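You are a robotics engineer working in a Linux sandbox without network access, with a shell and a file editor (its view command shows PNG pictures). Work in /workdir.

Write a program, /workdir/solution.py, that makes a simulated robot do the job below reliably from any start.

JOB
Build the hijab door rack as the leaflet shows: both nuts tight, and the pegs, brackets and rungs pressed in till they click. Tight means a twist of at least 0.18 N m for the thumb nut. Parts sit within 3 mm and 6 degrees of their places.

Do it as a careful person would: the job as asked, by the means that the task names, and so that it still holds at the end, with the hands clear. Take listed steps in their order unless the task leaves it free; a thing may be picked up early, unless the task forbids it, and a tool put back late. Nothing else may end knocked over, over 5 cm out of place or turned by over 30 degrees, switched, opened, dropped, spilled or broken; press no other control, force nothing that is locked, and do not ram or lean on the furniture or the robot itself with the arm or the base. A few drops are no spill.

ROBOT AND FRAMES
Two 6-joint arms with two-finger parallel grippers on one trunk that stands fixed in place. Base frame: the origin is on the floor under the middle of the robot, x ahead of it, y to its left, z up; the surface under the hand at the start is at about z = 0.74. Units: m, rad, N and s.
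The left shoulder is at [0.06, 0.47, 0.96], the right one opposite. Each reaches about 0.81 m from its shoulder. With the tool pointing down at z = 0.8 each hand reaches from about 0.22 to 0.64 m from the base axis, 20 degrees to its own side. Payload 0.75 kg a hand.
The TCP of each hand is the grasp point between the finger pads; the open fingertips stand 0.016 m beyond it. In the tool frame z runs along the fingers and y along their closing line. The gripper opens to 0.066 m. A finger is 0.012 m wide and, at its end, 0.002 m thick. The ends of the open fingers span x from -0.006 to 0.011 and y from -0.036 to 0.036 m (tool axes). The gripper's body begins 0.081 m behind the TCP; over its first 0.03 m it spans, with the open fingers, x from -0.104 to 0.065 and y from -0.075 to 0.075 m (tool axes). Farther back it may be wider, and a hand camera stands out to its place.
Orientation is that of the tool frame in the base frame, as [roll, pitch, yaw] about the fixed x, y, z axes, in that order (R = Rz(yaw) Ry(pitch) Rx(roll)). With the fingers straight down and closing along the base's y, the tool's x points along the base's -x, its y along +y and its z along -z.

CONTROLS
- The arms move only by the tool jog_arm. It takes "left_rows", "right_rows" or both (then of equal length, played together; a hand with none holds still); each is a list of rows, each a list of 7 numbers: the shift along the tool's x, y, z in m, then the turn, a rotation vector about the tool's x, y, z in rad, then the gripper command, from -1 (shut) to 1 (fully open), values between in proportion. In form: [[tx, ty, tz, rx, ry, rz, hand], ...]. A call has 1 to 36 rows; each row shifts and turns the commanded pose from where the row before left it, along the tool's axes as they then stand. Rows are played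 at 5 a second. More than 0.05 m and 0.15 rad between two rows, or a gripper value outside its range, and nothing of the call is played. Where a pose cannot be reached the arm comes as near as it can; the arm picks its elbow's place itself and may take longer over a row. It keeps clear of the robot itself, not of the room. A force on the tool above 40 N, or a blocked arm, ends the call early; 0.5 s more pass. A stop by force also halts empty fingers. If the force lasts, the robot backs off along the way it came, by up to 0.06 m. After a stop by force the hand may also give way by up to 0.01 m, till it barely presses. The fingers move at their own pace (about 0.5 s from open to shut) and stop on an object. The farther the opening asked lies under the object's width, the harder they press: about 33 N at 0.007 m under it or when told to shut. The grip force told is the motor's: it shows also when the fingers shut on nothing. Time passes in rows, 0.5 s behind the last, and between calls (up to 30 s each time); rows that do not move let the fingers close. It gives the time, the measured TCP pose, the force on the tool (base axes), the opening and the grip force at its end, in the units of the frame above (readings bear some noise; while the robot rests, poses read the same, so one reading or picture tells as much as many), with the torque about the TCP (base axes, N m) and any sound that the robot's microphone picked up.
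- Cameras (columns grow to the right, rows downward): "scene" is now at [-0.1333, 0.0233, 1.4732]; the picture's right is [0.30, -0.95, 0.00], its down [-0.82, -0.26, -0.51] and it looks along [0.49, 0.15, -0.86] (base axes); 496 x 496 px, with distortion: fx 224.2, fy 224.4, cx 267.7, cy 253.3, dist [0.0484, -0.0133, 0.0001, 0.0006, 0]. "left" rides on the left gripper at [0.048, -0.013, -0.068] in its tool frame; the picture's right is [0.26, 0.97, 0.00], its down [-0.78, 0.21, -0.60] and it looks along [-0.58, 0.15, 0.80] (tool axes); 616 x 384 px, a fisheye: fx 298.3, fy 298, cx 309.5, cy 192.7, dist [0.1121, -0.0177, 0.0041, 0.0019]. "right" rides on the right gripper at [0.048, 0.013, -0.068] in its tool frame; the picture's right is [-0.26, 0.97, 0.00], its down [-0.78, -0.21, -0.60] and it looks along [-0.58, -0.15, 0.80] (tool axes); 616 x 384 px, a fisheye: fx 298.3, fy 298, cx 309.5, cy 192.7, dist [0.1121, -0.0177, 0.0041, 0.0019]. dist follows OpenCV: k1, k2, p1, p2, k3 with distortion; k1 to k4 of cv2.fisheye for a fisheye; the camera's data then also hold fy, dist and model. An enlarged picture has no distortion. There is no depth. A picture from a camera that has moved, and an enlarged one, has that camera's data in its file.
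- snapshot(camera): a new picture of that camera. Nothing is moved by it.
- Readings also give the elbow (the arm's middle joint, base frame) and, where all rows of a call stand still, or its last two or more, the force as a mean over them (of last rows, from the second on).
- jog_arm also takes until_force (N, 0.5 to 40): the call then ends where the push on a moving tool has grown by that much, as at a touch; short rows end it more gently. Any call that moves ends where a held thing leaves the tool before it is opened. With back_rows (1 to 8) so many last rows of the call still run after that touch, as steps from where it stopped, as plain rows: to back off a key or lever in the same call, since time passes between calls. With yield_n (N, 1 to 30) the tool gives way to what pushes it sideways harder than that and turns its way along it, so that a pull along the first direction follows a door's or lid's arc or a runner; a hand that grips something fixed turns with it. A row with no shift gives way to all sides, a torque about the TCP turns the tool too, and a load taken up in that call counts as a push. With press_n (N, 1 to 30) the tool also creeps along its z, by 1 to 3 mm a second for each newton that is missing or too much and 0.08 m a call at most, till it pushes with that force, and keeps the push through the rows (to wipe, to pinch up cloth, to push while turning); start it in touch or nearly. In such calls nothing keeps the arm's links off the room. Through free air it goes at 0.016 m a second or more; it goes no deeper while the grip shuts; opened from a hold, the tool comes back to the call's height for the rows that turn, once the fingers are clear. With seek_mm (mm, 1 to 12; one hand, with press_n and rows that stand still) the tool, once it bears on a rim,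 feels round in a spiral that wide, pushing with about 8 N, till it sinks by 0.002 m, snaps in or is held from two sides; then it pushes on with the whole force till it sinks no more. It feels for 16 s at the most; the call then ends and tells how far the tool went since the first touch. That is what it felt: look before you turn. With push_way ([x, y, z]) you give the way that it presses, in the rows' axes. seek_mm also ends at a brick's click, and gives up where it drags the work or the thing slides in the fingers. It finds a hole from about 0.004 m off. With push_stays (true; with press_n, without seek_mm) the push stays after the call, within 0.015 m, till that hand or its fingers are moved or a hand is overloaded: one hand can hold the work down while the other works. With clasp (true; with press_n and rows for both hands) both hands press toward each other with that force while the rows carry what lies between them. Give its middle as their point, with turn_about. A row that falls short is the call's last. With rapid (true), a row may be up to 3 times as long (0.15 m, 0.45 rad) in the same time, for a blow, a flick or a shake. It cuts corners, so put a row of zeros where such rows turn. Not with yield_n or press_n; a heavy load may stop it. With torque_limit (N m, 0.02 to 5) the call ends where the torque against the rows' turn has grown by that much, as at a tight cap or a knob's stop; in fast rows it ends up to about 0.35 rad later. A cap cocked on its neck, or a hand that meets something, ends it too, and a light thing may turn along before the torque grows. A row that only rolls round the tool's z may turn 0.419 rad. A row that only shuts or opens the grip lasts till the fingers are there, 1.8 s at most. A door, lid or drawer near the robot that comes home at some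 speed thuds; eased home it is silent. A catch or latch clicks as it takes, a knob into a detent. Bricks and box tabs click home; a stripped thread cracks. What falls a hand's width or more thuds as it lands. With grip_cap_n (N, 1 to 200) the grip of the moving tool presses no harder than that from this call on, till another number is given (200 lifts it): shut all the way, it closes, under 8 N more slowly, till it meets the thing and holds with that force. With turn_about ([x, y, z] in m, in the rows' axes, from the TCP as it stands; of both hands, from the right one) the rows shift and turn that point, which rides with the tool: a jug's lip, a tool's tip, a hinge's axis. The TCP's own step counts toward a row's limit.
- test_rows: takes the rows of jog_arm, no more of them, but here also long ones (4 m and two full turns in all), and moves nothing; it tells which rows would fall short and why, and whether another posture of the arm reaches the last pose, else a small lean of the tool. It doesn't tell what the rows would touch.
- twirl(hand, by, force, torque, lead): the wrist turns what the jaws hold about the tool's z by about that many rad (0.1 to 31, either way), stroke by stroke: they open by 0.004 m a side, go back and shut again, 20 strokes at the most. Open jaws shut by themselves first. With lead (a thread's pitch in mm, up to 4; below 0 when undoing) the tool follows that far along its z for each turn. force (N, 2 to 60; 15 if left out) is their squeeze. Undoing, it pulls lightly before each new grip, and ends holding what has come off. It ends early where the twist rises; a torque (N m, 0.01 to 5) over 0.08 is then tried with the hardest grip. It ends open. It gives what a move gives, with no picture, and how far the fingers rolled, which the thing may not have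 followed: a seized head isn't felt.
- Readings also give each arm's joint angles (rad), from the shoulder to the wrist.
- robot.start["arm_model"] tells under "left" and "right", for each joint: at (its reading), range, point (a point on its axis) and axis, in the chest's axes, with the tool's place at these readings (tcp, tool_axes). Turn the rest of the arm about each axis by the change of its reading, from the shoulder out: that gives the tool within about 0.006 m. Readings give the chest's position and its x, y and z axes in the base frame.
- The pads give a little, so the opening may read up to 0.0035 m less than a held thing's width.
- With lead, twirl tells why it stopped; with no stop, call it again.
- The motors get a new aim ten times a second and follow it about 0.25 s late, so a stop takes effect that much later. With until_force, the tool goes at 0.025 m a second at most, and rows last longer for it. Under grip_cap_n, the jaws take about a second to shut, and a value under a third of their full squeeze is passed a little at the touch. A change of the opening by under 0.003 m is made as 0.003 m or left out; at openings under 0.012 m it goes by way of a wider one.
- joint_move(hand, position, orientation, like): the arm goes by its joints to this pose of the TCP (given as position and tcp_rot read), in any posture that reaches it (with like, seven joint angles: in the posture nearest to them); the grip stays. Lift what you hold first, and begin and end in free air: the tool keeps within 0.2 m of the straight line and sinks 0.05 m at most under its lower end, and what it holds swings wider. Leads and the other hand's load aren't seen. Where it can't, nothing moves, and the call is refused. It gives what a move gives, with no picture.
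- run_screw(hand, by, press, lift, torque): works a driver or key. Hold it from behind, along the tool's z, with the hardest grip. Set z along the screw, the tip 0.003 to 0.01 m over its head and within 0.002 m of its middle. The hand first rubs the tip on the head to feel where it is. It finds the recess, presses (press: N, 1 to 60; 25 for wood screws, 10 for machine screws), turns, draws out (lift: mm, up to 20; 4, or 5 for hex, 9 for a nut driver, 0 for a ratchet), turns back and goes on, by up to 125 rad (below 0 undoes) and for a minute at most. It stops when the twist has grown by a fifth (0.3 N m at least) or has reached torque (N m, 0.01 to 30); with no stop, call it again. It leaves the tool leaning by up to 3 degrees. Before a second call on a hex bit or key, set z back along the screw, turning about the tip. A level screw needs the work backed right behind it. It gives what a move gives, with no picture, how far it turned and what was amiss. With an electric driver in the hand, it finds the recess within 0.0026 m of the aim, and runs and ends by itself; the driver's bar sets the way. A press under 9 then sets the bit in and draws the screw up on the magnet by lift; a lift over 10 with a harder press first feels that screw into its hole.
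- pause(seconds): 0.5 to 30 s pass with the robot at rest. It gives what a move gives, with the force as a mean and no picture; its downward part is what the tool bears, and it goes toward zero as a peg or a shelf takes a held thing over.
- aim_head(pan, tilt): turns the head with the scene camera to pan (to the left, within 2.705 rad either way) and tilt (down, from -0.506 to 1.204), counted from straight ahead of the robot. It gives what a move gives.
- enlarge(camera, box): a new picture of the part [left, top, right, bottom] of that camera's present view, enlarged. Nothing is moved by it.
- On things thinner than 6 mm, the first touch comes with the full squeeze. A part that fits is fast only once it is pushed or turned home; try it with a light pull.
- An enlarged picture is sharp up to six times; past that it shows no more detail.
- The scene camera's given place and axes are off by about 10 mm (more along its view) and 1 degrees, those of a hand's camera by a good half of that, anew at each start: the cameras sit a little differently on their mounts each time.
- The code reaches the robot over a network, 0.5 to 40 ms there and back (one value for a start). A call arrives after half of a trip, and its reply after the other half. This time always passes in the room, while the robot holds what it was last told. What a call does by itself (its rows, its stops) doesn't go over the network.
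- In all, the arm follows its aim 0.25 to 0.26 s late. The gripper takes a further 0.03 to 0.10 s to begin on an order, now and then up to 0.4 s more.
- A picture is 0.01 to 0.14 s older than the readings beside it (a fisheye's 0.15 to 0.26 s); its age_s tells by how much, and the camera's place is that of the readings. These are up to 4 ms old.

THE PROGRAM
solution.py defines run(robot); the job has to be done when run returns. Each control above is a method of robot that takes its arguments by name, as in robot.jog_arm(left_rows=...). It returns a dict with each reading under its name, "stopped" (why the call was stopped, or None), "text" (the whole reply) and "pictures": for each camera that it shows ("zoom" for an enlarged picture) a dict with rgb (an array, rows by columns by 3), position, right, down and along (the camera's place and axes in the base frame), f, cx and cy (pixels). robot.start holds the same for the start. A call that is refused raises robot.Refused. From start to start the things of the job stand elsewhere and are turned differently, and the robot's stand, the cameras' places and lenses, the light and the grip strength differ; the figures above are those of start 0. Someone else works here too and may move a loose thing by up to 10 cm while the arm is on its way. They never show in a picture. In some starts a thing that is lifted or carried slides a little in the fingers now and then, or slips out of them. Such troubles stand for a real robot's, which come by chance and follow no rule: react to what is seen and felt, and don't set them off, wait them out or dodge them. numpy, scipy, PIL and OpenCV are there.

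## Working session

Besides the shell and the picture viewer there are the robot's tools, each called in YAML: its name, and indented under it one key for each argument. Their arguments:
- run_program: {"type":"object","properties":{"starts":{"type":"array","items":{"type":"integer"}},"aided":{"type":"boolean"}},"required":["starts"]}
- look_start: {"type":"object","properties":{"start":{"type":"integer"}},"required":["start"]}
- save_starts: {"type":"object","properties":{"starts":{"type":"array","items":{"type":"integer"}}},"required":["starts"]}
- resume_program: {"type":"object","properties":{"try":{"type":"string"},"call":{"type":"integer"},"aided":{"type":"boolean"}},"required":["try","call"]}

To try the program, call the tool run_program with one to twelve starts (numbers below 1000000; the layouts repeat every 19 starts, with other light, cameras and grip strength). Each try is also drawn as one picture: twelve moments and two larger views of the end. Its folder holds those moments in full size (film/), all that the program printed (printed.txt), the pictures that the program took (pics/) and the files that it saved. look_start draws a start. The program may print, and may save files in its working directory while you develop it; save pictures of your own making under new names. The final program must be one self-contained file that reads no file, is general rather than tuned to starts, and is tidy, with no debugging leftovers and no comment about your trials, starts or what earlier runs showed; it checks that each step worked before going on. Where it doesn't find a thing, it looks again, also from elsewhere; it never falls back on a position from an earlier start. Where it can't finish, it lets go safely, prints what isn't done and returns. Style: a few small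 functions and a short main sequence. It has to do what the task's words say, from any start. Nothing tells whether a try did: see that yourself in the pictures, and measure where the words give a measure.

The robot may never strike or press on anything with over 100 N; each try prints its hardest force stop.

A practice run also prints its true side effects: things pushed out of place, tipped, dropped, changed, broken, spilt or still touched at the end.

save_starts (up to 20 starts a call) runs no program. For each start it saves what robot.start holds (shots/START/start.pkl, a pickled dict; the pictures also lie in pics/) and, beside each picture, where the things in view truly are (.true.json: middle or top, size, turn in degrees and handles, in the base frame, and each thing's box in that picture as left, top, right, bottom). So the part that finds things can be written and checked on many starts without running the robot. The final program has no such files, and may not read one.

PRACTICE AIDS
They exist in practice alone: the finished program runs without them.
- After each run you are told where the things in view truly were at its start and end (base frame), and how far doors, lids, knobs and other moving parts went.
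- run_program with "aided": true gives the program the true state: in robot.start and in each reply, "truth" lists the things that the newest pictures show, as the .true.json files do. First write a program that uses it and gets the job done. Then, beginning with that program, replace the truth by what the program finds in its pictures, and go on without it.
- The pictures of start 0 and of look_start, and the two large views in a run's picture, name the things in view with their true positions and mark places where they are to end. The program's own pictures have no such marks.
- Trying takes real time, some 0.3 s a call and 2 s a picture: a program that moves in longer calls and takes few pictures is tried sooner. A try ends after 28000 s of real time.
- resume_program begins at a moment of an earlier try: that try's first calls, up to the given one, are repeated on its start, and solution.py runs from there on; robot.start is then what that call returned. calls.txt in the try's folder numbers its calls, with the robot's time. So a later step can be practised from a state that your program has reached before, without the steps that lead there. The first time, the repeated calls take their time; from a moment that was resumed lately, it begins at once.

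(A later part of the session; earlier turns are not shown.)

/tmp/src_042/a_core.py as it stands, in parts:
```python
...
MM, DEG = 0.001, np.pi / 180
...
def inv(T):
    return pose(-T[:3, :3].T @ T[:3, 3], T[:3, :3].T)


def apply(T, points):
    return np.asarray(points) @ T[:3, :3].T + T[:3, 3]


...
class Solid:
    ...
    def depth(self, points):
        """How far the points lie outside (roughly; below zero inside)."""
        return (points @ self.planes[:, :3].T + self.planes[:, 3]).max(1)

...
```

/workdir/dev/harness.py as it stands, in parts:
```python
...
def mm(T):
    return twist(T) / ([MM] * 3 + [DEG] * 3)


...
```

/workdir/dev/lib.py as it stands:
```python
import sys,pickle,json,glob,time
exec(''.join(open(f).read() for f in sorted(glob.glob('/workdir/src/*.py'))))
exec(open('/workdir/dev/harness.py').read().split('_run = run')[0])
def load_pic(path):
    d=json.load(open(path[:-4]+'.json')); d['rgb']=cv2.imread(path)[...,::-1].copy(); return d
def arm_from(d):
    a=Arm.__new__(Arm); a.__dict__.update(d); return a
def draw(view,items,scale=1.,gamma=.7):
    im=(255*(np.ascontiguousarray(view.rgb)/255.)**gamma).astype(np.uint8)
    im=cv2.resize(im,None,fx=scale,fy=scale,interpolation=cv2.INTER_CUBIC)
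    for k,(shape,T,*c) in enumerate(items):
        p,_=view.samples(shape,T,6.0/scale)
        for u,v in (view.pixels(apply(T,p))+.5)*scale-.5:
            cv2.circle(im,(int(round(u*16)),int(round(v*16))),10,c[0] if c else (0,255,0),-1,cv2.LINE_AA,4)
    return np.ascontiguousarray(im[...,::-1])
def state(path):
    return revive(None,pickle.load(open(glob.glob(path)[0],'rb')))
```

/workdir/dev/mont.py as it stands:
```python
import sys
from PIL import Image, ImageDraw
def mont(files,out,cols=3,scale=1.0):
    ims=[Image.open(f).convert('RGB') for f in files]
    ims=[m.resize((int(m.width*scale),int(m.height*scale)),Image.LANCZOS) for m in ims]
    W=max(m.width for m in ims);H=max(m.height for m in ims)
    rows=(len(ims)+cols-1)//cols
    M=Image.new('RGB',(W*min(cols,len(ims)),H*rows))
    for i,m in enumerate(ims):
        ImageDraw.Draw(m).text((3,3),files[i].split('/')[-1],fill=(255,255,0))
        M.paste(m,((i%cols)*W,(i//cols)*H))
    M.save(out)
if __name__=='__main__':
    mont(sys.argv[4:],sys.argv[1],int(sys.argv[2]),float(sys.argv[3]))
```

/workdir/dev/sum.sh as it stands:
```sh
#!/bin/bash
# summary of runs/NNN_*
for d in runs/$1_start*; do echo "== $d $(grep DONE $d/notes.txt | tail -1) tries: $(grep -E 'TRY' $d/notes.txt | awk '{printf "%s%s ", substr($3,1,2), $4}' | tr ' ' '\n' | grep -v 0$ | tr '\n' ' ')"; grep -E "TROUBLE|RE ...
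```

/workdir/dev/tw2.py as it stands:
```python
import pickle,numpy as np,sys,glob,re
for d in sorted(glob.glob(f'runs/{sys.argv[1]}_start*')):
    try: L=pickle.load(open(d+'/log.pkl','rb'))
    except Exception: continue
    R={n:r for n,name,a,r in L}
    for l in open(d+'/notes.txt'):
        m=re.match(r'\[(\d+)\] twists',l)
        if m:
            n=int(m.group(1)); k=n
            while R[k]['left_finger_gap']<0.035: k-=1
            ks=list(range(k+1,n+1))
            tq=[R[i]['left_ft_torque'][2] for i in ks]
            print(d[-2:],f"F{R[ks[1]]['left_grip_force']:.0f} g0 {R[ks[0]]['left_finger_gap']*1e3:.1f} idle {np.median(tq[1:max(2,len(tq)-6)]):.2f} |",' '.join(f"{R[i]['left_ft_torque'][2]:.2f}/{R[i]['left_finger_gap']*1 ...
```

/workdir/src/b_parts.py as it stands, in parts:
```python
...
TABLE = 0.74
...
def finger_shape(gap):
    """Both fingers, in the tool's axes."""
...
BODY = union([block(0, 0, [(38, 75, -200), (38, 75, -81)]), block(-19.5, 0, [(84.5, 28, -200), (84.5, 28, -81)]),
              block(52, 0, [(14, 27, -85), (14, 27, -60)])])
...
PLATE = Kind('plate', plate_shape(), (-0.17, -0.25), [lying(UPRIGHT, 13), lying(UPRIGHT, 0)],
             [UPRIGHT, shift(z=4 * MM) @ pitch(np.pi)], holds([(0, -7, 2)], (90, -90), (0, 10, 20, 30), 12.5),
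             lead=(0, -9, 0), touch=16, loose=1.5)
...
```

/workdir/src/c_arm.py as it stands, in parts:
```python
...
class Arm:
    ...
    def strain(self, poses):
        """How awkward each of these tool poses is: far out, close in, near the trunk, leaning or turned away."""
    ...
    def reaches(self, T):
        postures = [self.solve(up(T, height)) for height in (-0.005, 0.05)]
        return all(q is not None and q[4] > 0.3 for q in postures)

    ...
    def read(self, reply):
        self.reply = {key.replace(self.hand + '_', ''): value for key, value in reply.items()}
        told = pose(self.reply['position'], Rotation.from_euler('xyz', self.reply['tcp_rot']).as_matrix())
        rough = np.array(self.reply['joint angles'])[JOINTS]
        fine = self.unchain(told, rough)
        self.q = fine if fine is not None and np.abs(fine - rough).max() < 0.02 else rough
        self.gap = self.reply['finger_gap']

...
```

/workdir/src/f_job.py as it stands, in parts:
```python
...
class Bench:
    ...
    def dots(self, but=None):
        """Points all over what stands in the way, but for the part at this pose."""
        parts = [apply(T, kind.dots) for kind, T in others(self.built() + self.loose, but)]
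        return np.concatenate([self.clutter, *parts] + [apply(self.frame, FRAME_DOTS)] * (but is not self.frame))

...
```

run_program:
  starts: [0,1,3,6,10,13]

```text
start 0: the program ran to its end; ended at 2160 s after 1638 calls; force stops 0; side effects: none; picture: runs/047_start0/film.png
truly, at the start (base frame, m): rack frame middle [0.501, 0.216, 0.755], turned -87.0 degrees; hanging plate middle [0.499, 0.559, 0.755], turned -85.0 degrees; hanging plate middle [0.596, 0.568, 0.755], turned -85.0 degrees; rung bracket middle [0.448, -0.211, 0.761], turned -89.0 degrees; rung bracket middle [0.359, -0.174, 0.761], turned -100.0 degrees; rung bracket middle [0.494, -0.184, 0.761], turned -83.0 degrees; rung bracket middle [0.483, -0.146, 0.761], turned -86.0 degrees; rung bracket middle [0.612, -0.178, 0.761], turned -90.0 degrees; rung bracket middle [0.554, -0.183, 0.761], turned -98.0 degrees; rung middle [0.455, -0.009, 0.759], turned 1.0 degrees; rung middle [0.456, -0.057, 0.759], turned 1.0 degrees; rung middle [0.456, -0.105, 0.759], turned 1.0 degrees; scarf peg middle [0.379, 0.457, 0.773], turned 82.0 degrees; scarf peg middle [0.432, 0.45, 0.773], turned 82.0 degrees; scarf peg middle [0.486, 0.442, 0.773], turned 82.0 degrees; scarf peg middle [0.539, 0.435, 0.773], turned 82.0 degrees
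truly, at the end (base frame, m): rack frame middle [0.382, 0.203, 0.755], turned -90.0 degrees; hanging plate middle [0.508, 0.053, 0.756], turned -91.0 degrees; hanging plate middle [0.509, 0.353, 0.756], turned -90.0 degrees; rung bracket middle [0.286, 0.054, 0.775], turned -90.0 degrees; rung bracket middle [0.416, 0.053, 0.775], turned -90.0 degrees; rung bracket middle [0.288, 0.354, 0.775], turned -91.0 degrees; rung bracket middle [0.351, 0.053, 0.775], turned -90.0 degrees; rung bracket middle [0.418, 0.353, 0.775], turned 90.0 degrees; rung bracket middle [0.353, 0.353, 0.775], turned 90.0 degrees; rung middle [0.417, 0.203, 0.786], turned -90.0 degrees; rung middle [0.352, 0.203, 0.786], turned -90.0 degrees; rung middle [0.287, 0.204, 0.786], turned 90.0 degrees; scarf peg middle [0.488, 0.303, 0.773], turned 59.0 degrees; scarf peg middle [0.488, 0.254, 0.774], turned 45.0 degrees; scarf peg middle [0.487, 0.203, 0.774], turned 59.0 degrees; scarf peg middle [0.487, 0.153, 0.774], turned 59.0 degrees

start 1: the program ran to its end; ended at 2256 s after 1717 calls; force stops 0; side effects: none; picture: runs/047_start1/film.png
truly, at the start (base frame, m): rack frame middle [0.461, 0.211, 0.755], turned -89.0 degrees; hanging plate middle [0.466, 0.555, 0.755], turned -93.0 degrees; hanging plate middle [0.564, 0.549, 0.755], turned -93.0 degrees; rung bracket middle [0.307, -0.131, 0.761], turned -65.0 degrees; rung bracket middle [0.453, -0.204, 0.761], turned -71.0 degrees; rung bracket middle [0.513, -0.188, 0.761], turned -54.0 degrees; rung bracket middle [0.457, -0.157, 0.761], turned -98.0 degrees; rung bracket middle [0.59, -0.182, 0.761], turned -78.0 degrees; rung bracket middle [0.576, -0.132, 0.761], turned -87.0 degrees; rung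 middle [0.462, 0.008, 0.759], turned -1.0 degrees; rung middle [0.461, -0.04, 0.759], turned -1.0 degrees; rung middle [0.46, -0.088, 0.759], turned -1.0 degrees; scarf peg middle [0.397, 0.435, 0.773], turned 91.0 degrees; scarf peg middle [0.451, 0.436, 0.773], turned 91.0 degrees; scarf peg middle [0.505, 0.436, 0.773], turned 91.0 degrees; scarf peg middle [0.559, 0.437, 0.773], turned 91.0 degrees
truly, at the end (base frame, m): rack frame middle [0.385, 0.218, 0.755], turned -90.0 degrees; hanging plate middle [0.512, 0.067, 0.756], turned -92.0 degrees; hanging plate middle [0.513, 0.368, 0.756], turned -89.0 degrees; rung bracket middle [0.421, 0.368, 0.775], turned -91.0 degrees; rung bracket middle [0.354, 0.069, 0.775], turned -90.0 degrees; rung bracket middle [0.289, 0.069, 0.775], turned 90.0 degrees; rung bracket middle [0.419, 0.068, 0.775], turned -90.0 degrees; rung bracket middle [0.356, 0.369, 0.775], turned 90.0 degrees; rung bracket middle [0.291, 0.369, 0.775], turned 89.0 degrees; rung middle [0.42, 0.218, 0.786], turned -90.0 degrees; rung middle [0.355, 0.219, 0.786], turned 90.0 degrees; rung middle [0.29, 0.219, 0.786], turned 90.0 degrees; scarf peg middle [0.49, 0.268, 0.773], turned 55.0 degrees; scarf peg middle [0.49, 0.218, 0.773], turned 60.0 degrees; scarf peg middle [0.49, 0.168, 0.774], turned 60.0 degrees; scarf peg middle [0.489, 0.118, 0.774], turned 60.0 degrees

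start 3: the program ran to its end; ended at 340 s after 280 calls; force stops 0; side effects: none; picture: runs/047_start3/film.png
truly, at the start (base frame, m): rack frame middle [0.458, 0.213, 0.755], turned -85.0 degrees; hanging plate middle [0.482, 0.528, 0.755], turned -77.0 degrees; hanging plate middle [0.578, 0.55, 0.755], turned -77.0 degrees; rung bracket middle [0.301, -0.173, 0.761], turned -61.0 degrees; rung bracket middle [0.409, -0.187, 0.761], turned -69.0 degrees; rung bracket middle [0.352, -0.168, 0.761], turned -97.0 degrees; rung bracket middle [0.486, -0.157, 0.761], turned -104.0 degrees; rung bracket middle [0.559, -0.165, 0.761], turned -76.0 degrees; rung bracket middle [0.657, -0.17, 0.761], turned -85.0 degrees; rung middle [0.518, 0.003, 0.759], turned -2.0 degrees; rung middle [0.516, -0.045, 0.759], turned -2.0 degrees; rung middle [0.514, -0.093, 0.759], turned -2.0 degrees; scarf peg middle [0.317, 0.443, 0.773], turned 86.0 degrees; scarf peg middle [0.371, 0.44, 0.773], turned 86.0 degrees; scarf peg middle [0.425, 0.436, 0.773], turned 86.0 degrees; scarf peg middle [0.479, 0.433, 0.773], turned 86.0 degrees
truly, at the end (base frame, m): rack frame middle [0.369, 0.219, 0.755], turned -90.0 degrees; hanging plate middle [0.495, 0.369, 0.756], turned -89.0 degrees; hanging plate middle [0.553, 0.493, 0.742], turned -76.0 degrees; rung bracket middle [0.301, -0.173, 0.761], turned -61.0 degrees; rung bracket middle [0.409, -0.187, 0.761], turned -69.0 degrees; rung bracket middle [0.352, -0.168, 0.761], turned -97.0 degrees; rung bracket middle [0.486, -0.157, 0.761], turned -104.0 degrees; rung bracket middle [0.559, -0.165, 0.761], turned -76.0 degrees; rung bracket middle [0.657, -0.17, 0.761], turned -85.0 degrees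; rung middle [0.518, 0.003, 0.759], turned -2.0 degrees; rung middle [0.516, -0.045, 0.759], turned -2.0 degrees; rung middle [0.514, -0.093, 0.759], turned -2.0 degrees; scarf peg middle [0.317, 0.443, 0.773], turned 86.0 degrees; scarf peg middle [0.371, 0.44, 0.773], turned 86.0 degrees; scarf peg middle [0.425, 0.436, 0.773], turned 86.0 degrees; scarf peg middle [0.479, 0.433, 0.773], turned 86.0 degrees
Stopped because the hand cannot get at the plate. Not done: plate, nut, nut, peg, peg, peg, peg, peg, bracket, bracket, bracket, bracket, bracket, bracket, rung, rung, rung

start 6: the program ran to its end; ended at 1736 s after 1394 calls; force stops 0; side effects: none; picture: runs/047_start6/film.png
truly, at the start (base frame, m): rack frame middle [0.464, 0.217, 0.755], turned -96.0 degrees; hanging plate middle [0.489, 0.575, 0.755], turned -94.0 degrees; hanging plate middle [0.587, 0.568, 0.755], turned -94.0 degrees; rung bracket middle [0.33, -0.185, 0.761], turned -101.0 degrees; rung bracket middle [0.377, -0.187, 0.761], turned -83.0 degrees; rung bracket middle [0.422, -0.176, 0.761], turned -104.0 degrees; rung bracket middle [0.499, -0.15, 0.761], turned -73.0 degrees; rung bracket middle [0.663, -0.085, 0.761], turned -87.0 degrees; rung bracket middle [0.621, -0.193, 0.761], turned -55.0 degrees; rung middle [0.438, -0.006, 0.759], turned 3.0 degrees; rung middle [0.44, -0.054, 0.759], turned 3.0 degrees; rung middle [0.442, -0.102, 0.759], turned 3.0 degrees; scarf peg middle [0.368, 0.442, 0.773], turned 93.0 degrees; scarf peg middle [0.422, 0.445, 0.773], turned 93.0 degrees; scarf peg middle [0.476, 0.448, 0.773], turned 93.0 degrees; scarf peg middle [0.53, 0.451, 0.773], turned 93.0 degrees
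truly, at the end (base frame, m): rack frame middle [0.386, 0.208, 0.755], turned -89.0 degrees; hanging plate middle [0.516, 0.059, 0.756], turned -91.0 degrees; hanging plate middle [0.511, 0.36, 0.756], turned -89.0 degrees; rung bracket middle [0.424, 0.059, 0.775], turned -89.0 degrees; rung bracket middle [0.359, 0.057, 0.775], turned -90.0 degrees; rung bracket middle [0.33, 0.026, 0.755], turned -87.0 degrees; rung bracket middle [0.289, 0.356, 0.775], turned 91.0 degrees; rung bracket middle [0.419, 0.358, 0.775], turned -89.0 degrees; rung bracket middle [0.354, 0.357, 0.775], turned 92.0 degrees; rung middle [0.438, -0.006, 0.759], turned 3.0 degrees; rung middle [0.44, -0.054, 0.759], turned 3.0 degrees; rung middle [0.442, -0.102, 0.759], turned 3.0 degrees; scarf peg middle [0.489, 0.31, 0.774], turned 76.0 degrees; scarf peg middle [0.49, 0.26, 0.774], turned 62.0 degrees; scarf peg middle [0.491, 0.21, 0.773], turned 62.0 degrees; scarf peg middle [0.492, 0.16, 0.774], turned 62.0 degrees
Stopped because the hand cannot get at the bracket. Not done: bracket, rung, rung, rung

start 10: the program ran to its end; ended at 1661 s after 1305 calls; force stops 0; side effects: none; picture: runs/047_start10/film.png
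truly, at the start (base frame, m): rack frame middle [0.49, 0.227, 0.755], turned -92.0 degrees; hanging plate middle [0.524, 0.551, 0.755], turned -97.0 degrees; hanging plate middle [0.622, 0.54, 0.755], turned -97.0 degrees; rung bracket middle [0.358, -0.183, 0.761], turned -90.0 degrees; rung bracket middle [0.43, -0.183, 0.761], turned -96.0 degrees; rung bracket middle [0.445, -0.143, 0.761], turned -86.0 degrees; rung bracket middle [0.52, -0.191, 0.761], turned -93.0 degrees; rung bracket middle [0.665, -0.127, 0.761], turned -76.0 degrees; rung bracket middle [0.64, -0.172, 0.761], turned -89.0 degrees; rung middle [0.447, -0.008, 0.759], turned 0.0 degrees; rung middle [0.447, -0.056, 0.759], turned 0.0 degrees; rung middle [0.447, -0.104, 0.759], turned 0.0 degrees; scarf peg middle [0.293, 0.461, 0.773], turned 83.0 degrees; scarf peg middle [0.347, 0.455, 0.773], turned 83.0 degrees; scarf peg middle [0.4, 0.448, 0.773], turned 83.0 degrees; scarf peg middle [0.454, 0.442, 0.773], turned 83.0 degrees
truly, at the end (base frame, m): rack frame middle [0.384, 0.2, 0.755], turned -91.0 degrees; hanging plate middle [0.509, 0.047, 0.756], turned -91.0 degrees; rung bracket middle [0.352, 0.05, 0.775], turned -91.0 degrees; rung bracket middle [0.417, 0.049, 0.775], turned -91.0 degrees; rung bracket middle [0.287, 0.051, 0.775], turned -91.0 degrees; rung bracket middle [0.291, 0.351, 0.775], turned 89.0 degrees; rung bracket middle [0.421, 0.349, 0.775], turned -91.0 degrees; rung bracket middle [0.356, 0.35, 0.775], turned 88.0 degrees; rung middle [0.447, 0.079, 0.759], turned -1.0 degrees; rung middle [0.447, -0.054, 0.759], turned 0.0 degrees; rung middle [0.447, -0.102, 0.759], turned 0.0 degrees; scarf peg middle [0.491, 0.298, 0.773], turned 44.0 degrees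; scarf peg middle [0.49, 0.247, 0.774], turned 58.0 degrees; scarf peg middle [0.489, 0.198, 0.774], turned 61.0 degrees; scarf peg middle [0.488, 0.148, 0.774], turned 58.0 degrees; scarf peg middle [0.487, 0.098, 0.774], turned 59.0 degrees
                    ~~~~^^^^
IndexError: index -1 is out of bounds for axis 0 with size 0

start 13: the program ran to its end; ended at 2065 s after 1543 calls; force stops 0; side effects: none; picture: runs/047_start13/film.png
truly, at the start (base frame, m): rack frame middle [0.469, 0.211, 0.755], turned -95.0 degrees; hanging plate middle [0.462, 0.542, 0.755], turned -85.0 degrees; hanging plate middle [0.559, 0.551, 0.755], turned -85.0 degrees; rung bracket middle [0.314, -0.178, 0.761], turned -89.0 degrees; rung bracket middle [0.344, -0.14, 0.761], turned -94.0 degrees; rung bracket middle [0.407, -0.137, 0.761], turned -54.0 degrees; rung bracket middle [0.434, -0.188, 0.761], turned -106.0 degrees; rung bracket middle [0.671, -0.124, 0.761], turned -58.0 degrees; rung bracket middle [0.677, -0.163, 0.761], turned -92.0 degrees; rung middle [0.465, 0.003, 0.759], turned 0.0 degrees; rung middle [0.465, -0.045, 0.759], turned 0.0 degrees; rung middle [0.465, -0.093, 0.759], turned 0.0 degrees; scarf peg middle [0.368, 0.442, 0.773], turned 90.0 degrees; scarf peg middle [0.422, 0.442, 0.773], turned 90.0 degrees; scarf peg middle [0.476, 0.442, 0.773], turned 90.0 degrees; scarf peg middle [0.53, 0.443, 0.773], turned 90.0 degrees
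truly, at the end (base frame, m): rack frame middle [0.387, 0.217, 0.755], turned -90.0 degrees; hanging plate middle [0.514, 0.067, 0.756], turned -90.0 degrees; hanging plate middle [0.515, 0.366, 0.756], turned -90.0 degrees; rung bracket middle [0.422, 0.067, 0.775], turned -90.0 degrees; rung bracket middle [0.357, 0.067, 0.775], turned -90.0 degrees; rung bracket middle [0.292, 0.067, 0.775], turned 90.0 degrees; rung bracket middle [0.293, 0.367, 0.775], turned -91.0 degrees; rung bracket middle [0.358, 0.367, 0.775], turned -90.0 degrees; rung bracket middle [0.423, 0.367, 0.775], turned -90.0 degrees; rung middle [0.422, 0.217, 0.786], turned -90.0 degrees; rung middle [0.357, 0.217, 0.786], turned -90.0 degrees; rung middle [0.292, 0.217, 0.786], turned 90.0 degrees; scarf peg middle [0.492, 0.317, 0.773], turned 59.0 degrees; scarf peg middle [0.492, 0.267, 0.774], turned -125.0 degrees; scarf peg middle [0.492, 0.217, 0.774], turned 59.0 degrees; scarf peg middle [0.492, 0.167, 0.774], turned 60.0 degrees
```

```bash
cd /workdir; bash dev/sum.sh 047 170 12; for s in 0 1 3 6 10 13; do echo == $s; grep -E "INJECT|EXAMINED" runs/047_start$s/notes.txt | cut -c1-140 | head -14; done; tail -22 runs/047_start10/notes.txt | cut -c1-150; python3 dev/tw2.py 047 | cut -c1-150
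```

```text
== runs/047_start0 [1637] DONE 17 rung 2154.40 tries: pe1 br1 br2 
   [752] TROUBLE the peg does not sit in the fingers as it did install/insert/present/present/see
   [949] TROUBLE the bracket does not sit in the fingers as it did install/insert/present/present/see
   [974] TROUBLE the bracket is not where it was install/fetch/take
   [1557] TROUBLE the rung does not sit in the fingers as it did install/insert/present/present/see
== runs/047_start1 [1716] DONE 17 rung 2250.50 tries: 
   [153] TROUBLE the plate does not sit in the fingers as it did install/insert/present/present/see
   [389] TROUBLE the nut is not where it was install/fetch/take
   [748] TROUBLE the peg does not sit in the fingers as it did install/insert/present/present/see
   [896] TROUBLE the bracket does not sit in the fingers as it did install/insert/present/present/see
   [943] TROUBLE the hand has met something install/fetch/put_down/land/steer
   [1493] TROUBLE the rung is not on its seat install/press_home/inspect
== runs/047_start10 [1283] DONE 14 bracket 1620.80 tries: 
   [751] TROUBLE the peg does not sit in the fingers as it did install/insert/present/present/see
   [939] TROUBLE the bracket does not sit in the fingers as it did install/insert/present/present/see
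   [1305] Traceback (most recent call last):
== runs/047_start13 [1542] DONE 17 rung 2058.50 tries: pe1 pe1 
   [320] TROUBLE the nut is not where it was install/fetch/take
   [683] TROUBLE the peg does not sit in the fingers as it did install/insert/present/present/see
   [1190] TROUBLE the bracket does not sit in the fingers as it did install/insert/present/present/see
   [1409] TROUBLE the rung does not sit in the fingers as it did install/insert/present/present/see
== runs/047_start3 [155] DONE 0 plate 232.20 tries: 
   [93] TROUBLE the plate does not sit in the fingers as it did install/insert/present/present/see
   [155] TROUBLE the hand cannot get at the plate install/fetch/plan_fetch/must
== runs/047_start6 [1245] DONE 13 bracket 1552.40 tries: nu1 br1 
   [744] TROUBLE the peg does not sit in the fingers as it did install/insert/present/present/see
   [1262] TROUBLE the bracket does not sit in the fingers as it did install/insert/present/present/see
   [1284] TROUBLE the hand cannot get at the bracket install/fetch/plan_fetch/plan_raising
== 0
[747] INJECT 7 peg 0.70 [489.58 317.16 803.8 ]
[773] EXAMINED peg 0.48 [554.16 -78.67 766.82] [0.05 0.99 0.12]
[776] EXAMINED peg 0.50 [553.94 -29.35 766.11] [0.2  0.98 0.01]
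[779] EXAMINED peg 0.48 [553.3  -29.46 766.64] [0.11 0.99 0.01]
[783] EXAMINED peg 0.40 [491.27 341.45 763.5 ] [-0.09  0.99  0.13]
[797] EXAMINED peg 0.74 [489.55 316.31 781.93] [0. 0. 1.]
[944] INJECT 9 bracket 0.68 [395.98 281.19 802.03]
[971] EXAMINED bracket 0.88 [334.36 236.75 748.45] [-1.    0.01 -0.02]
[997] EXAMINED bracket 0.89 [391.59 275.07 748.39] [-1.    0.01 -0.01]
[1552] INJECT 17 rung 1.00 [305.55 205.16 836.02]
[1579] EXAMINED rung 0.86 [303.8  208.91 784.84] [0.01 0.01 1.  ]
== 1
[148] INJECT 1 plate 0.52 [485.96 326.42 802.8 ]
[175] EXAMINED plate 0.94 [490.69 329.72 756.02] [0.04 0.   1.  ]
[411] EXAMINED nut 0.83 [348.02 432.43 742.87] [-0.  0.  1.]
[743] INJECT 7 peg 1.07 [508.79 273.76 803.5 ]
[769] EXAMINED peg 0.44 [557.65 -53.08 764.83] [-0.03  0.99  0.14]
[772] EXAMINED peg 0.45 [557.3   -4.37 765.57] [0.03 1.   0.05]
[776] EXAMINED peg 0.73 [508.68 273.72 781.69] [0. 0. 1.]
[891] INJECT 9 bracket 0.73 [400.48 249.28 803.83]
[918] EXAMINED bracket 0.70 [456.65 215.72 762.03] [-0.99  0.01  0.12]
[1516] EXAMINED rung 0.70 [362.84 162.77 785.76] [ 0.07 -0.02  1.  ]
[1519] EXAMINED rung 0.69 [367.22 211.42 763.61] [-0.12  0.02  0.99]
[1593] EXAMINED rung 0.81 [367.74 195.08 764.14] [-0.08 -0.05  1.  ]
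== 3
[88] INJECT 0 plate 0.31 [532.63 501.73 801.78]
[115] EXAMINED plate 0.90 [537.19 502.76 742.38] [-0. -0.  1.]
== 6
[739] INJECT 8 peg 0.73 [457.32 336.71 803.84]
[765] EXAMINED peg 0.82 [458.3  283.28 750.49] [0.01 1.   0.03]
[1257] INJECT 14 bracket 0.72 [323.91 -16.27 805.6 ]
[1284] EXAMINED bracket 0.57 [649.6  -26.09 769.12] [0.22 0.97 0.04]
== 10
[746] INJECT 8 peg 0.51 [395.84 383.53 804.19]
[772] EXAMINED peg 0.66 [395.65 384.65 769.87] [ 0.01 -0.    1.  ]
[934] INJECT 10 bracket 0.96 [358.94 346.06 803.61]
[961] EXAMINED bracket 0.76 [383.22 311.29 753.61] [0.01 1.   0.01]
[1300] INJECT 15 rung 0.38 [453.14  91.79 833.78]
== 13
[342] EXAMINED nut 0.90 [303.35 460.25 743.13] [-0.   -0.01  1.  ]
[678] INJECT 7 peg 0.62 [479.22 335.01 801.81]
[704] EXAMINED peg 0.78 [454.85 332.85 750.16] [0.   1.   0.04]
[1185] INJECT 14 bracket 0.37 [381.81 -65.01 803.63]
[1212] EXAMINED bracket 0.88 [ 323.31 -195.13  748.26] [-1.   -0.05  0.01]
[1404] INJECT 16 rung 0.78 [381.16 146.43 835.73]
[1431] EXAMINED rung 0.86 [407.46 139.31 758.23] [-0.06 -0.01  1.  ]
  File "solution.py", line 1435, in insert
    height = feel_in(load, present(bench), aside)
                           ~~~~~~~^^^^^^^
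  File "solution.py", line 1697, in present
    return _present(bench)
  File "solution.py", line 1405, in present
    load.see(view)
    ~~~~~~~~^^^^^^
  File "solution.py", line 1055, in see
    T, match = locate(view, self.kind.close, self.pose, self.arm.tool @ shift(*TIP * 0.75), spread)
               ~~~~~~^^^^^^^^^^^^^^^^^^^^^^^^^^^^^^^^^^^^^^^^^^^^^^^^^^^^^^^^^^^^^^^^^^^^^^^^^^^^^^
  File "solution.py", line 329, in locate
    fits = [fit([view], shape, pivot, spread, (7, 3.5, 1.5, 0.8), guess=guess) for guess in [pivot, *guesses]]
            ~~~^^^^^^^^^^^^^^^^^^^^^^^^^^^^^^^^^^^^^^^^^^^^^^^^^^^^^^^^^^^^^^^
  File "solution.py", line 303, in fit
    points, directions = view.samples(shape, T, spacing)
                         ~~~~~~~~~~~~^^^^^^^^^^^^^^^^^^^
  File "solution.py", line 224, in samples
    marks = np.arange(spacing / 2, ends[-1], spacing)
                                   ~~~~^^^^
IndexError: index -1 is out of bounds for axis 0 with size 0

t0 F33 g0 25.2 idle 0.10 | 0.21/24.8 0.24/24.8 0.28/24.8 0.36/24.8 0.34/24.8 0.47/24.8
t0 F33 g0 26.2 idle 0.09 | 0.20/24.8 0.23/24.8 0.26/24.8 0.37/24.8 0.36/24.8 0.45/24.8
t1 F33 g0 27.0 idle 0.16 | -0.01/25.7 0.05/25.3 0.22/25.0 0.37/25.0 0.37/25.0 0.43/25.0
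t1 F34 g0 27.0 idle 0.13 | -0.03/25.7 0.04/25.0 0.23/25.0 0.30/25.0 0.36/25.0 0.39/25.0
10 F33 g0 25.2 idle 0.07 | 0.08/25.2 0.10/24.8 0.15/24.8 0.30/24.8 0.35/24.8 0.44/25.2
10 F33 g0 25.2 idle 0.08 | 0.15/24.8 0.23/24.8 0.32/24.8 0.30/24.8 0.33/24.8 0.41/24.8
13 F33 g0 26.9 idle 0.15 | 0.13/26.1 0.04/25.3 0.14/24.9 0.29/24.9 0.37/25.0 0.42/25.0
13 F33 g0 26.9 idle 0.20 | 0.18/26.3 0.00/25.4 0.14/25.0 0.29/24.9 0.40/24.9 0.37/25.0
t6 F33 g0 25.9 idle 0.06 | 0.07/25.9 0.05/25.9 0.10/25.9 0.16/25.9 0.34/25.9 0.42/25.9
t6 F33 g0 26.2 idle 0.08 | 0.09/25.3 0.13/25.1 0.26/25.0 0.29/25.0 0.42/25.1 0.43/25.1
```

```bash
cd /workdir && grep -vE "locate|  land" runs/047_start6/notes.txt | awk -F'[][]' '$2>1250 && $2<1310' | cut -c1-140 | head -30; ls runs/047_start6/ | grep -E "^[kv]12[6-9]|^[kv]13" | head -30; grep -vE "locate|  land" runs/047_start1/notes.txt | awk -F'[][]' '$2>1440 && $2<1600' | cut -c1-140 | head -50; ls runs/047_start3 | grep -E "^v01[0-9]"
```

```text
[1255] gripped 25.10 26.00 [ 0.13  0.92  0.15 -0.44  0.    0.4 ]
[1257] INJECT 14 bracket 0.72 [323.91 -16.27 805.6 ]
[1262] held bracket 0.34 [ 0.51  0.17  0.12  1.21 14.2   0.65]
[1262] TROUBLE the bracket does not sit in the fingers as it did install/insert/present/present/see
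[1276] frame found 0.73 [384.86 198.25 740.53  -0.04   0.04 -90.23]
[1281] frame found 0.73 [384.88 198.26 740.48  -0.03   0.04 -90.22]
[1281]   part bracket 0.50 [660.61 -42.99 767.  ] 0.00 83.51
[1281]   part bracket 0.46 [328.76  10.93 748.  ] 0.00 155.35
[1281]   part bracket 0.45 [320.53  11.25 762.  ] 0.00 150.88
[1281]   part bracket 0.41 [711.42 -48.56 767.  ] 0.00 82.57
[1281]   part bracket 0.40 [747.7  -52.51 753.  ] -0.00 82.76
[1284] EXAMINED bracket 0.57 [649.6  -26.09 769.12] [0.22 0.97 0.04]
[1284] TROUBLE the hand cannot get at the bracket install/fetch/plan_fetch/plan_raising
[1299] frame found 0.73 [384.88 198.27 740.49  -0.02   0.04 -90.23]
[1299] TROUBLE the hand cannot get at the bracket install/fetch/plan_fetch/plan_raising
k1276_survey.pkl
k1281_survey.pkl
k1284_examine.pkl
k1299_survey.pkl
k1314_survey.pkl
k1329_survey.pkl
k1344_survey.pkl
k1359_survey.pkl
k1374_survey.pkl
v1262_held.jpg
v1284_examined.jpg
[1441] lies rung 0.84 [-0.    1.01 -2.42 -0.47  0.17  0.01]
[1447]   press 8 [-1.8, 0.2, 13.2] [-0.54  0.65  0.12] 791.93
[1448]   press 13 [0.9, 0.6, 17.7] [-0.68  0.77 -0.01] 791.94
[1449]   press 18 [-1.8, 2.5, 17.8] [-0.44  0.75  0.01] 791.93
[1450]   press 23 [-2.4, 1.4, 21.5] [-0.44  0.75  0.1 ] 791.83
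[1451]   >> jog_arm None ['heard: snap']
[1451]   press 28 [-1.8, 0.4, 23.4] [-0.44  0.75 -0.1 ] 791.93
[1456] lies rung 0.84 [-0.    0.92 -2.42 -0.42 -0.04 -0.04]
[1456] DONE 15 rung 1891.70
[1462] frame found 0.75 [394.35 234.66 740.19  -0.04   0.06 -89.65]
[1462] sighted 0.89 [-0.23  2.06 -0.    0.   -0.01  0.23]
[1462] sighted 0.77 [ 3.09  2.3  -0.    0.   -0.    0.33]
[1462] FETCH rung right 7.83 [ 0.54 -0.02  0.76] [0.36 0.23 0.79] 25.00
[1471] gripped 10.50 12.00 [-0.41  0.11  0.31 -0.    0.1   0.58]
[1475] held rung 0.81 [ 0.16  0.66  0.1  -0.02  0.36  0.38]
[1484]   feel 12.13 [-3.93  0.14  0.61]
[1485] TRY rung 0 -0.49
[1487] held rung 0.85 [ 0.27 -0.2   0.73 -0.02 -0.87 -0.29]
[1487]   in? [-1.04 -2.18  1.55]
[1493] lies rung 0.38 [-0.02  1.59 -3.57 -0.02  0.14 -0.37]
[1493] TROUBLE the rung is not on its seat install/press_home/inspect
[1508] frame found 0.74 [394.32 234.62 740.23  -0.02   0.08 -89.64]
[1513] frame found 0.74 [394.32 234.62 740.23  -0.03   0.08 -89.65]
[1513]   part rung 0.74 [455.5  -67.61 786.3 ] 1.00 -0.59
[1513]   part rung 0.72 [373.73 162.75 763.  ] 1.00 96.17
[1513]   part rung 0.61 [378.18 208.48 749.  ] 1.00 96.21
[1513]   part rung 0.55 [447.26 236.19 763.  ] 1.00 90.26
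[1513]   part rung 0.53 [457.78 255.98 749.  ] 1.00 90.16
[1516] EXAMINED rung 0.70 [362.84 162.77 785.76] [ 0.07 -0.02  1.  ]
[1519] EXAMINED rung 0.69 [367.22 211.42 763.61] [-0.12  0.02  0.99]
[1525] frame found 0.74 [394.37 234.62 740.17  -0.02   0.07 -89.65]
[1525] sighted 0.89 [-0.53 -1.7  -0.    0.   -0.01 -0.08]
[1525] sighted 0.78 [-7.91 -0.92  0.   -0.    0.02  0.6 ]
[1525] FETCH rung left 0.75 [0.37 0.2  0.76] [0.36 0.23 0.79] 0.00
[1534] gripped 10.50 12.00 [-0.6   0.58  0.63 -0.08 -0.42 -0.17]
[1538] held rung 0.79 [-0.16  0.17 -2.86  0.02 -2.29  0.12]
[1545]   feel 9.81 [0.61 0.3  8.23]
[1546]   feel 8.23 [ 0.09 -0.33  6.64]
[1547]   feel 6.64 [ 0.19 -0.22  6.54]
[1549]   feel 3.85 [ 0.99 -0.4   3.56]
[1551] TRY rung 0 0.38
[1553] held rung 0.77 [ 0.09  0.   -0.2   0.01  1.46 -0.44]
[1553]   in? [0.55 0.42 0.4 ]
[1558] lies rung 0.53 [-0.01 -3.01 -8.05 -0.03  0.08  2.08]
[1565]   press 8 [0.0, -0.2, 1.8] [ 3.72 -2.7   4.39] 779.85
[1570] lies rung 0.43 [ 0.08 -4.   -3.63  0.33  1.3   2.3 ]
[1570] TROUBLE the rung is not on its seat install/press_home/inspect
[1585] frame found 0.74 [394.33 234.64 740.23  -0.02   0.08 -89.64]
[1590] frame found 0.74 [394.4  234.65 740.13  -0.01   0.07 -89.64]
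[1590]   part rung 0.76 [380.23 191.79 749.  ] 1.00 95.61
v0115_examined.jpg
v0118_loose.jpg
v0128_frame.jpg
v0128_held.jpg
v0150_frame.jpg
v0150_held.jpg
v0155_frame.jpg
v0155_lies.jpg
```

```bash
cd /workdir && ls runs/047_start1 | grep -E "^v1(4[7-9]|5)" | tr '\n' ' '; python3 dev/mont.py /tmp/m.jpg 3 0.7 runs/047_start1/v1475_held.jpg runs/047_start1/v1475_frame.jpg runs/047_start1/v1487_held.jpg runs/047_start1/v1493_lies.jpg runs/047_start1/v1553_held.jpg runs/047_start1/v1558_lies.jpg runs/047_start6/v1284_examined.jpg runs/047_start3/v0115_examined.jpg runs/047_start3/v0118_loose.jpg; grep -vE "locate" runs/047_start1/notes.txt | awk -F'[][]' '$2>1470 && $2<1490' | cut -c1-140
```

```text
v1475_frame.jpg v1475_held.jpg v1487_frame.jpg v1487_held.jpg v1493_frame.jpg v1493_lies.jpg v1516_examined.jpg v1519_examined.jpg v1528_loose.jpg v1538_frame.jpg v1538_held.jpg v1553_frame.jpg v1553_held.jpg v1558_frame.jpg v1558_lies.jpg v1570_frame.jpg v1570_lies.jpg v1593_examined.jpg [1471] gripped 10.50 12.00 [-0.41  0.11  0.31 -0.    0.1   0.58]
[1475] held rung 0.81 [ 0.16  0.66  0.1  -0.02  0.36  0.38]
[1478]   land 2.55 [0.92 1.13 5.45]
[1482]   land 2.57 [0.57 0.1  2.43]
[1484]   feel 12.13 [-3.93  0.14  0.61]
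[1485] TRY rung 0 -0.49
[1487] held rung 0.85 [ 0.27 -0.2   0.73 -0.02 -0.87 -0.29]
[1487]   in? [-1.04 -2.18  1.55]
```

View /tmp/m.jpg

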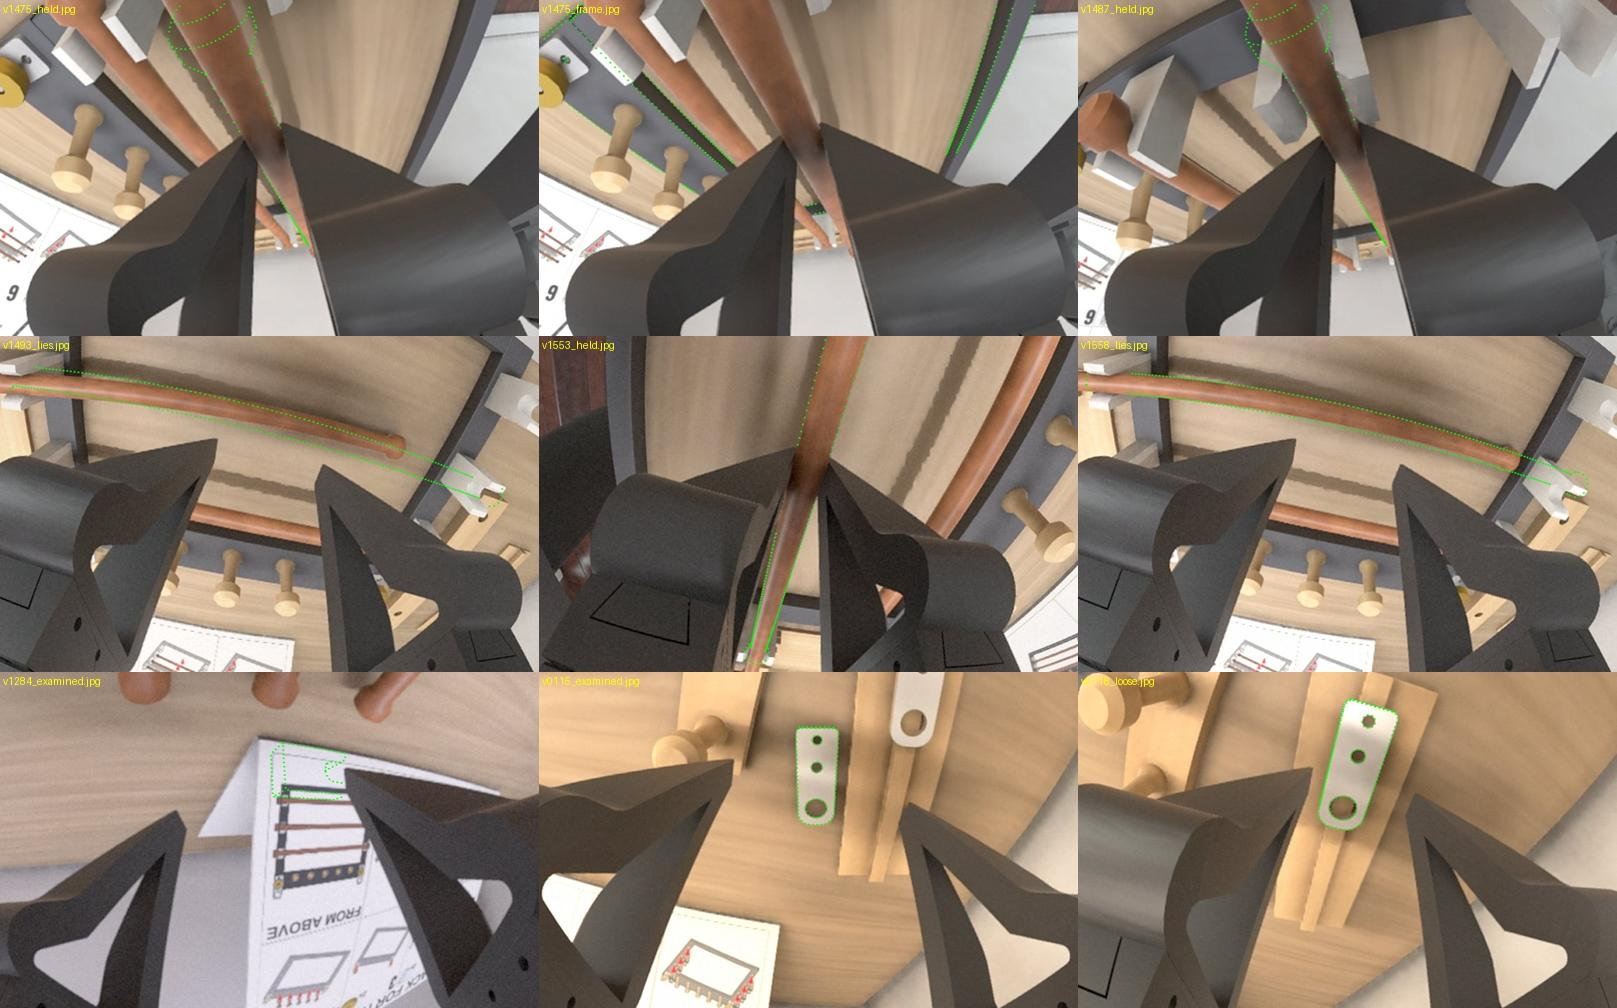

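```bash
cd /workdir && grep -E "part rung|sighted" runs/047_start1/notes.txt | cut -c1-120 | head -12; ls runs/047_start1 | grep stock; python3 dev/mont.py /tmp/m.jpg 2 1.0 $(ls runs/047_start1/v*stock2.jpg) $(ls runs/047_start1/v*stock0.jpg); for d in runs/04[26]_* runs/047_*; do grep "sighted" $d/notes.txt | awk -v d=$d '{if ($3<0.8 || ($4 $5) ~ /^\[-?[1-9][0-9]/) print d, $0}'; done | cut -c1-120 | head -20
```

```text
[9]   part rung 0.78 [471.55 -71.11 759.  ] 1.00 -0.72
[9]   part rung 0.76 [472.85  24.96 759.  ] 1.00 -0.66
[9]   part rung 0.52 [536.19 -23.77 759.  ] 1.00 -0.64
[9]   part rung 0.30 [234.69  -4.62 759.  ] 1.00 90.47
[1400] sighted 0.89 [ 0.01 -0.    0.    0.   -0.02  0.01]
[1400] sighted 0.88 [-0.12  0.03 -0.   -0.   -0.    0.03]
[1400] sighted 0.77 [-0.    0.04  0.    0.   -0.   -0.01]
[1462] sighted 0.89 [-0.23  2.06 -0.    0.   -0.01  0.23]
[1462] sighted 0.77 [ 3.09  2.3  -0.    0.   -0.    0.33]
[1513]   part rung 0.74 [455.5  -67.61 786.3 ] 1.00 -0.59
[1513]   part rung 0.72 [373.73 162.75 763.  ] 1.00 96.17
[1513]   part rung 0.61 [378.18 208.48 749.  ] 1.00 96.21
v0009_stock0.jpg
v0009_stock1.jpg
v0009_stock2.jpg
runs/042_start60 [1184] sighted 0.77 [-0.06  0.03  0.   -0.    0.02  0.01]
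runs/042_start60 [1241] sighted 0.76 [ 0.   -0.13  0.   -0.    0.01 -0.17]
runs/047_start1 [1400] sighted 0.77 [-0.    0.04  0.    0.   -0.   -0.01]
runs/047_start1 [1462] sighted 0.77 [ 3.09  2.3  -0.    0.   -0.    0.33]
runs/047_start1 [1525] sighted 0.78 [-7.91 -0.92  0.   -0.    0.02  0.6 ]
runs/047_start10 [1289] sighted 0.79 [-0.01 -0.03  0.   -0.   -0.01 -0.01]grep: runs/042_start64/notes.txt: No such file or directory
```

View /tmp/m.jpg

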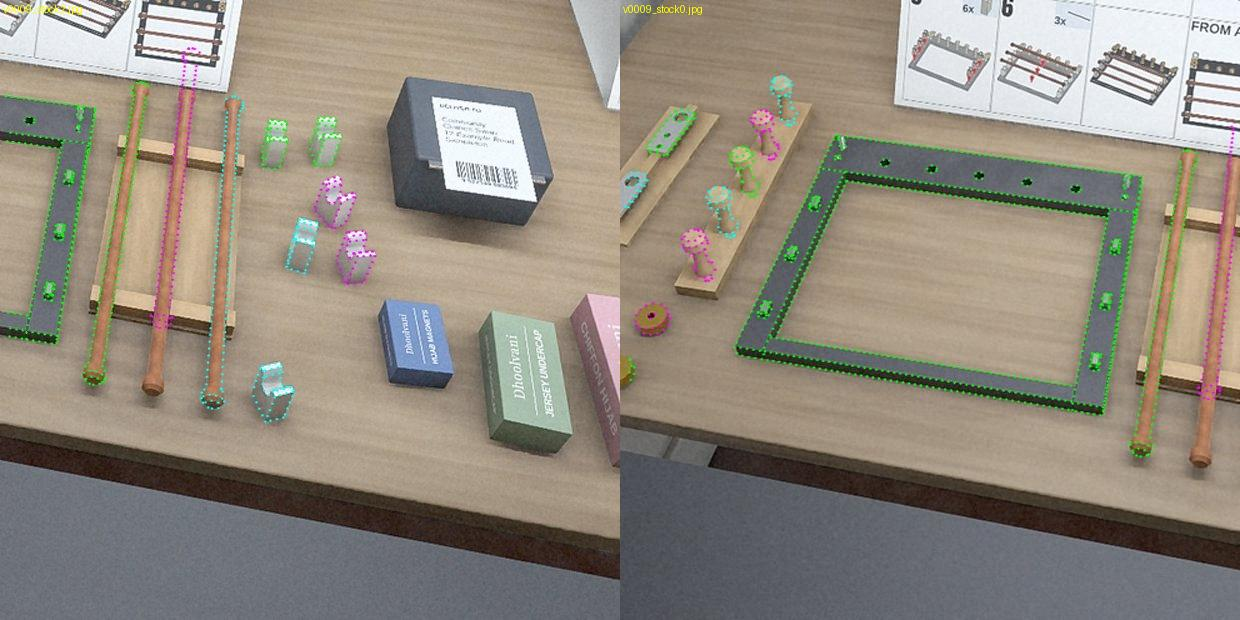

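```bash
cd /workdir && cat > /tmp/d.py <<'EOF'
exec(open('/workdir/dev/lib.py').read())
B=state('/workdir/runs/047_start3/k*_state1.pkl')
T=[T for k,T in B.loose if k is PLATE][0]; print(mm(T))
for g,o in PLATE.grips:
    for S in T@PLATE.turns:
        W=S@g; st=B.left.strain(W[None])[0]
        if st<40:
            near=apply(inv(W),B.dots(T))
            print(round(np.arccos(-g[2,2])/DEG),round(st,1),B.left.reaches(W),[(round((apply(W,s.corners)[:,2].min()-TABLE)/MM,1),round(s.depth(near).min()/MM)) for s in BODY.solids+finger_shape(o).solids])
EOF
python3 /tmp/d.py; cat runs/0[34]*/notes.txt | grep EXAMINED | awk '{print $3, $4}' | sort | awk '{a[$1]=a[$1]" "$2} END{for(k in a) print k, a[k]}'
```

```text
[533.34 501.77 740.39  -0.08   0.17 -75.66]
0 0.0 True [(np.float64(95.7), 32), (np.float64(95.6), 32), (np.float64(75.0), 12), (np.float64(-0.8), 6), (np.float64(46.8), -4), (np.float64(-0.8), 51), (np.float64(46.9), 53)]
10 0.2 True [(np.float64(88.5), 25), (np.float64(84.0), 18), (np.float64(63.1), 5), (np.float64(-1.6), 5), (np.float64(43.8), -7), (np.float64(-1.6), 51), (np.float64(43.9), 50)]
20 0.8 True [(np.float64(78.5), 13), (np.float64(69.4), 8), (np.float64(49.3), 4), (np.float64(-2.3), 6), (np.float64(39.4), -8), (np.float64(-2.3), 51), (np.float64(39.5), 48)]
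30 1.7 False [(np.float64(66.2), 2), (np.float64(52.8), 4), (np.float64(34.1), 4), (np.float64(-2.9), 6), (np.float64(33.9), -8), (np.float64(-2.8), 49), (np.float64(34.0), 47)]
0 3.9 True [(np.float64(95.7), 32), (np.float64(95.7), 32), (np.float64(74.7), 53), (np.float64(-0.8), 49), (np.float64(46.9), 49), (np.float64(-0.8), 4), (np.float64(46.8), -1)]
10 4.1 False [(np.float64(88.2), 37), (np.float64(83.6), 37), (np.float64(62.7), 60), (np.float64(-1.6), 49), (np.float64(43.7), 50), (np.float64(-1.6), 7), (np.float64(43.7), 6)]
20 4.7 False [(np.float64(78.2), 43), (np.float64(68.9), 43), (np.float64(48.9), 58), (np.float64(-2.3), 48), (np.float64(39.3), 51), (np.float64(-2.3), 13), (np.float64(39.2), 13)]
30 7.9 False [(np.float64(65.8), 51), (np.float64(52.3), 45), (np.float64(33.6), 44), (np.float64(-2.8), 47), (np.float64(33.8), 54), (np.float64(-2.9), 19), (np.float64(33.7), 22)]
rung  0.68 0.69 0.70 0.81 0.86 0.86
nut  0.52 0.52 0.53 0.54 0.57 0.60 0.62 0.66 0.67 0.68 0.69 0.70 0.70 0.71 0.71 0.72 0.72 0.73 0.74 0.74 0.75 0.75 0.76 0.77 0.77 0.77 0.77 0.78 0.78 0.78 0.79 0.79 0.79 0.80 0.82 0.82 0.82 0.82 0.83 0.83 0.83 0.84 0.85 0.85 0.85 0.85 0.86 0.87 0.88 0.89 0.90 0.90
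plate  0.80 0.85 0.85 0.90 0.94 0.94 0.96 0.97
peg  0.33 0.40 0.40 0.41 0.43 0.44 0.45 0.45 0.47 0.48 0.48 0.50 0.53 0.66 0.70 0.72 0.73 0.73 0.74 0.78 0.79 0.82
bracket  0.57 0.70 0.73 0.76 0.88 0.88 0.89
```

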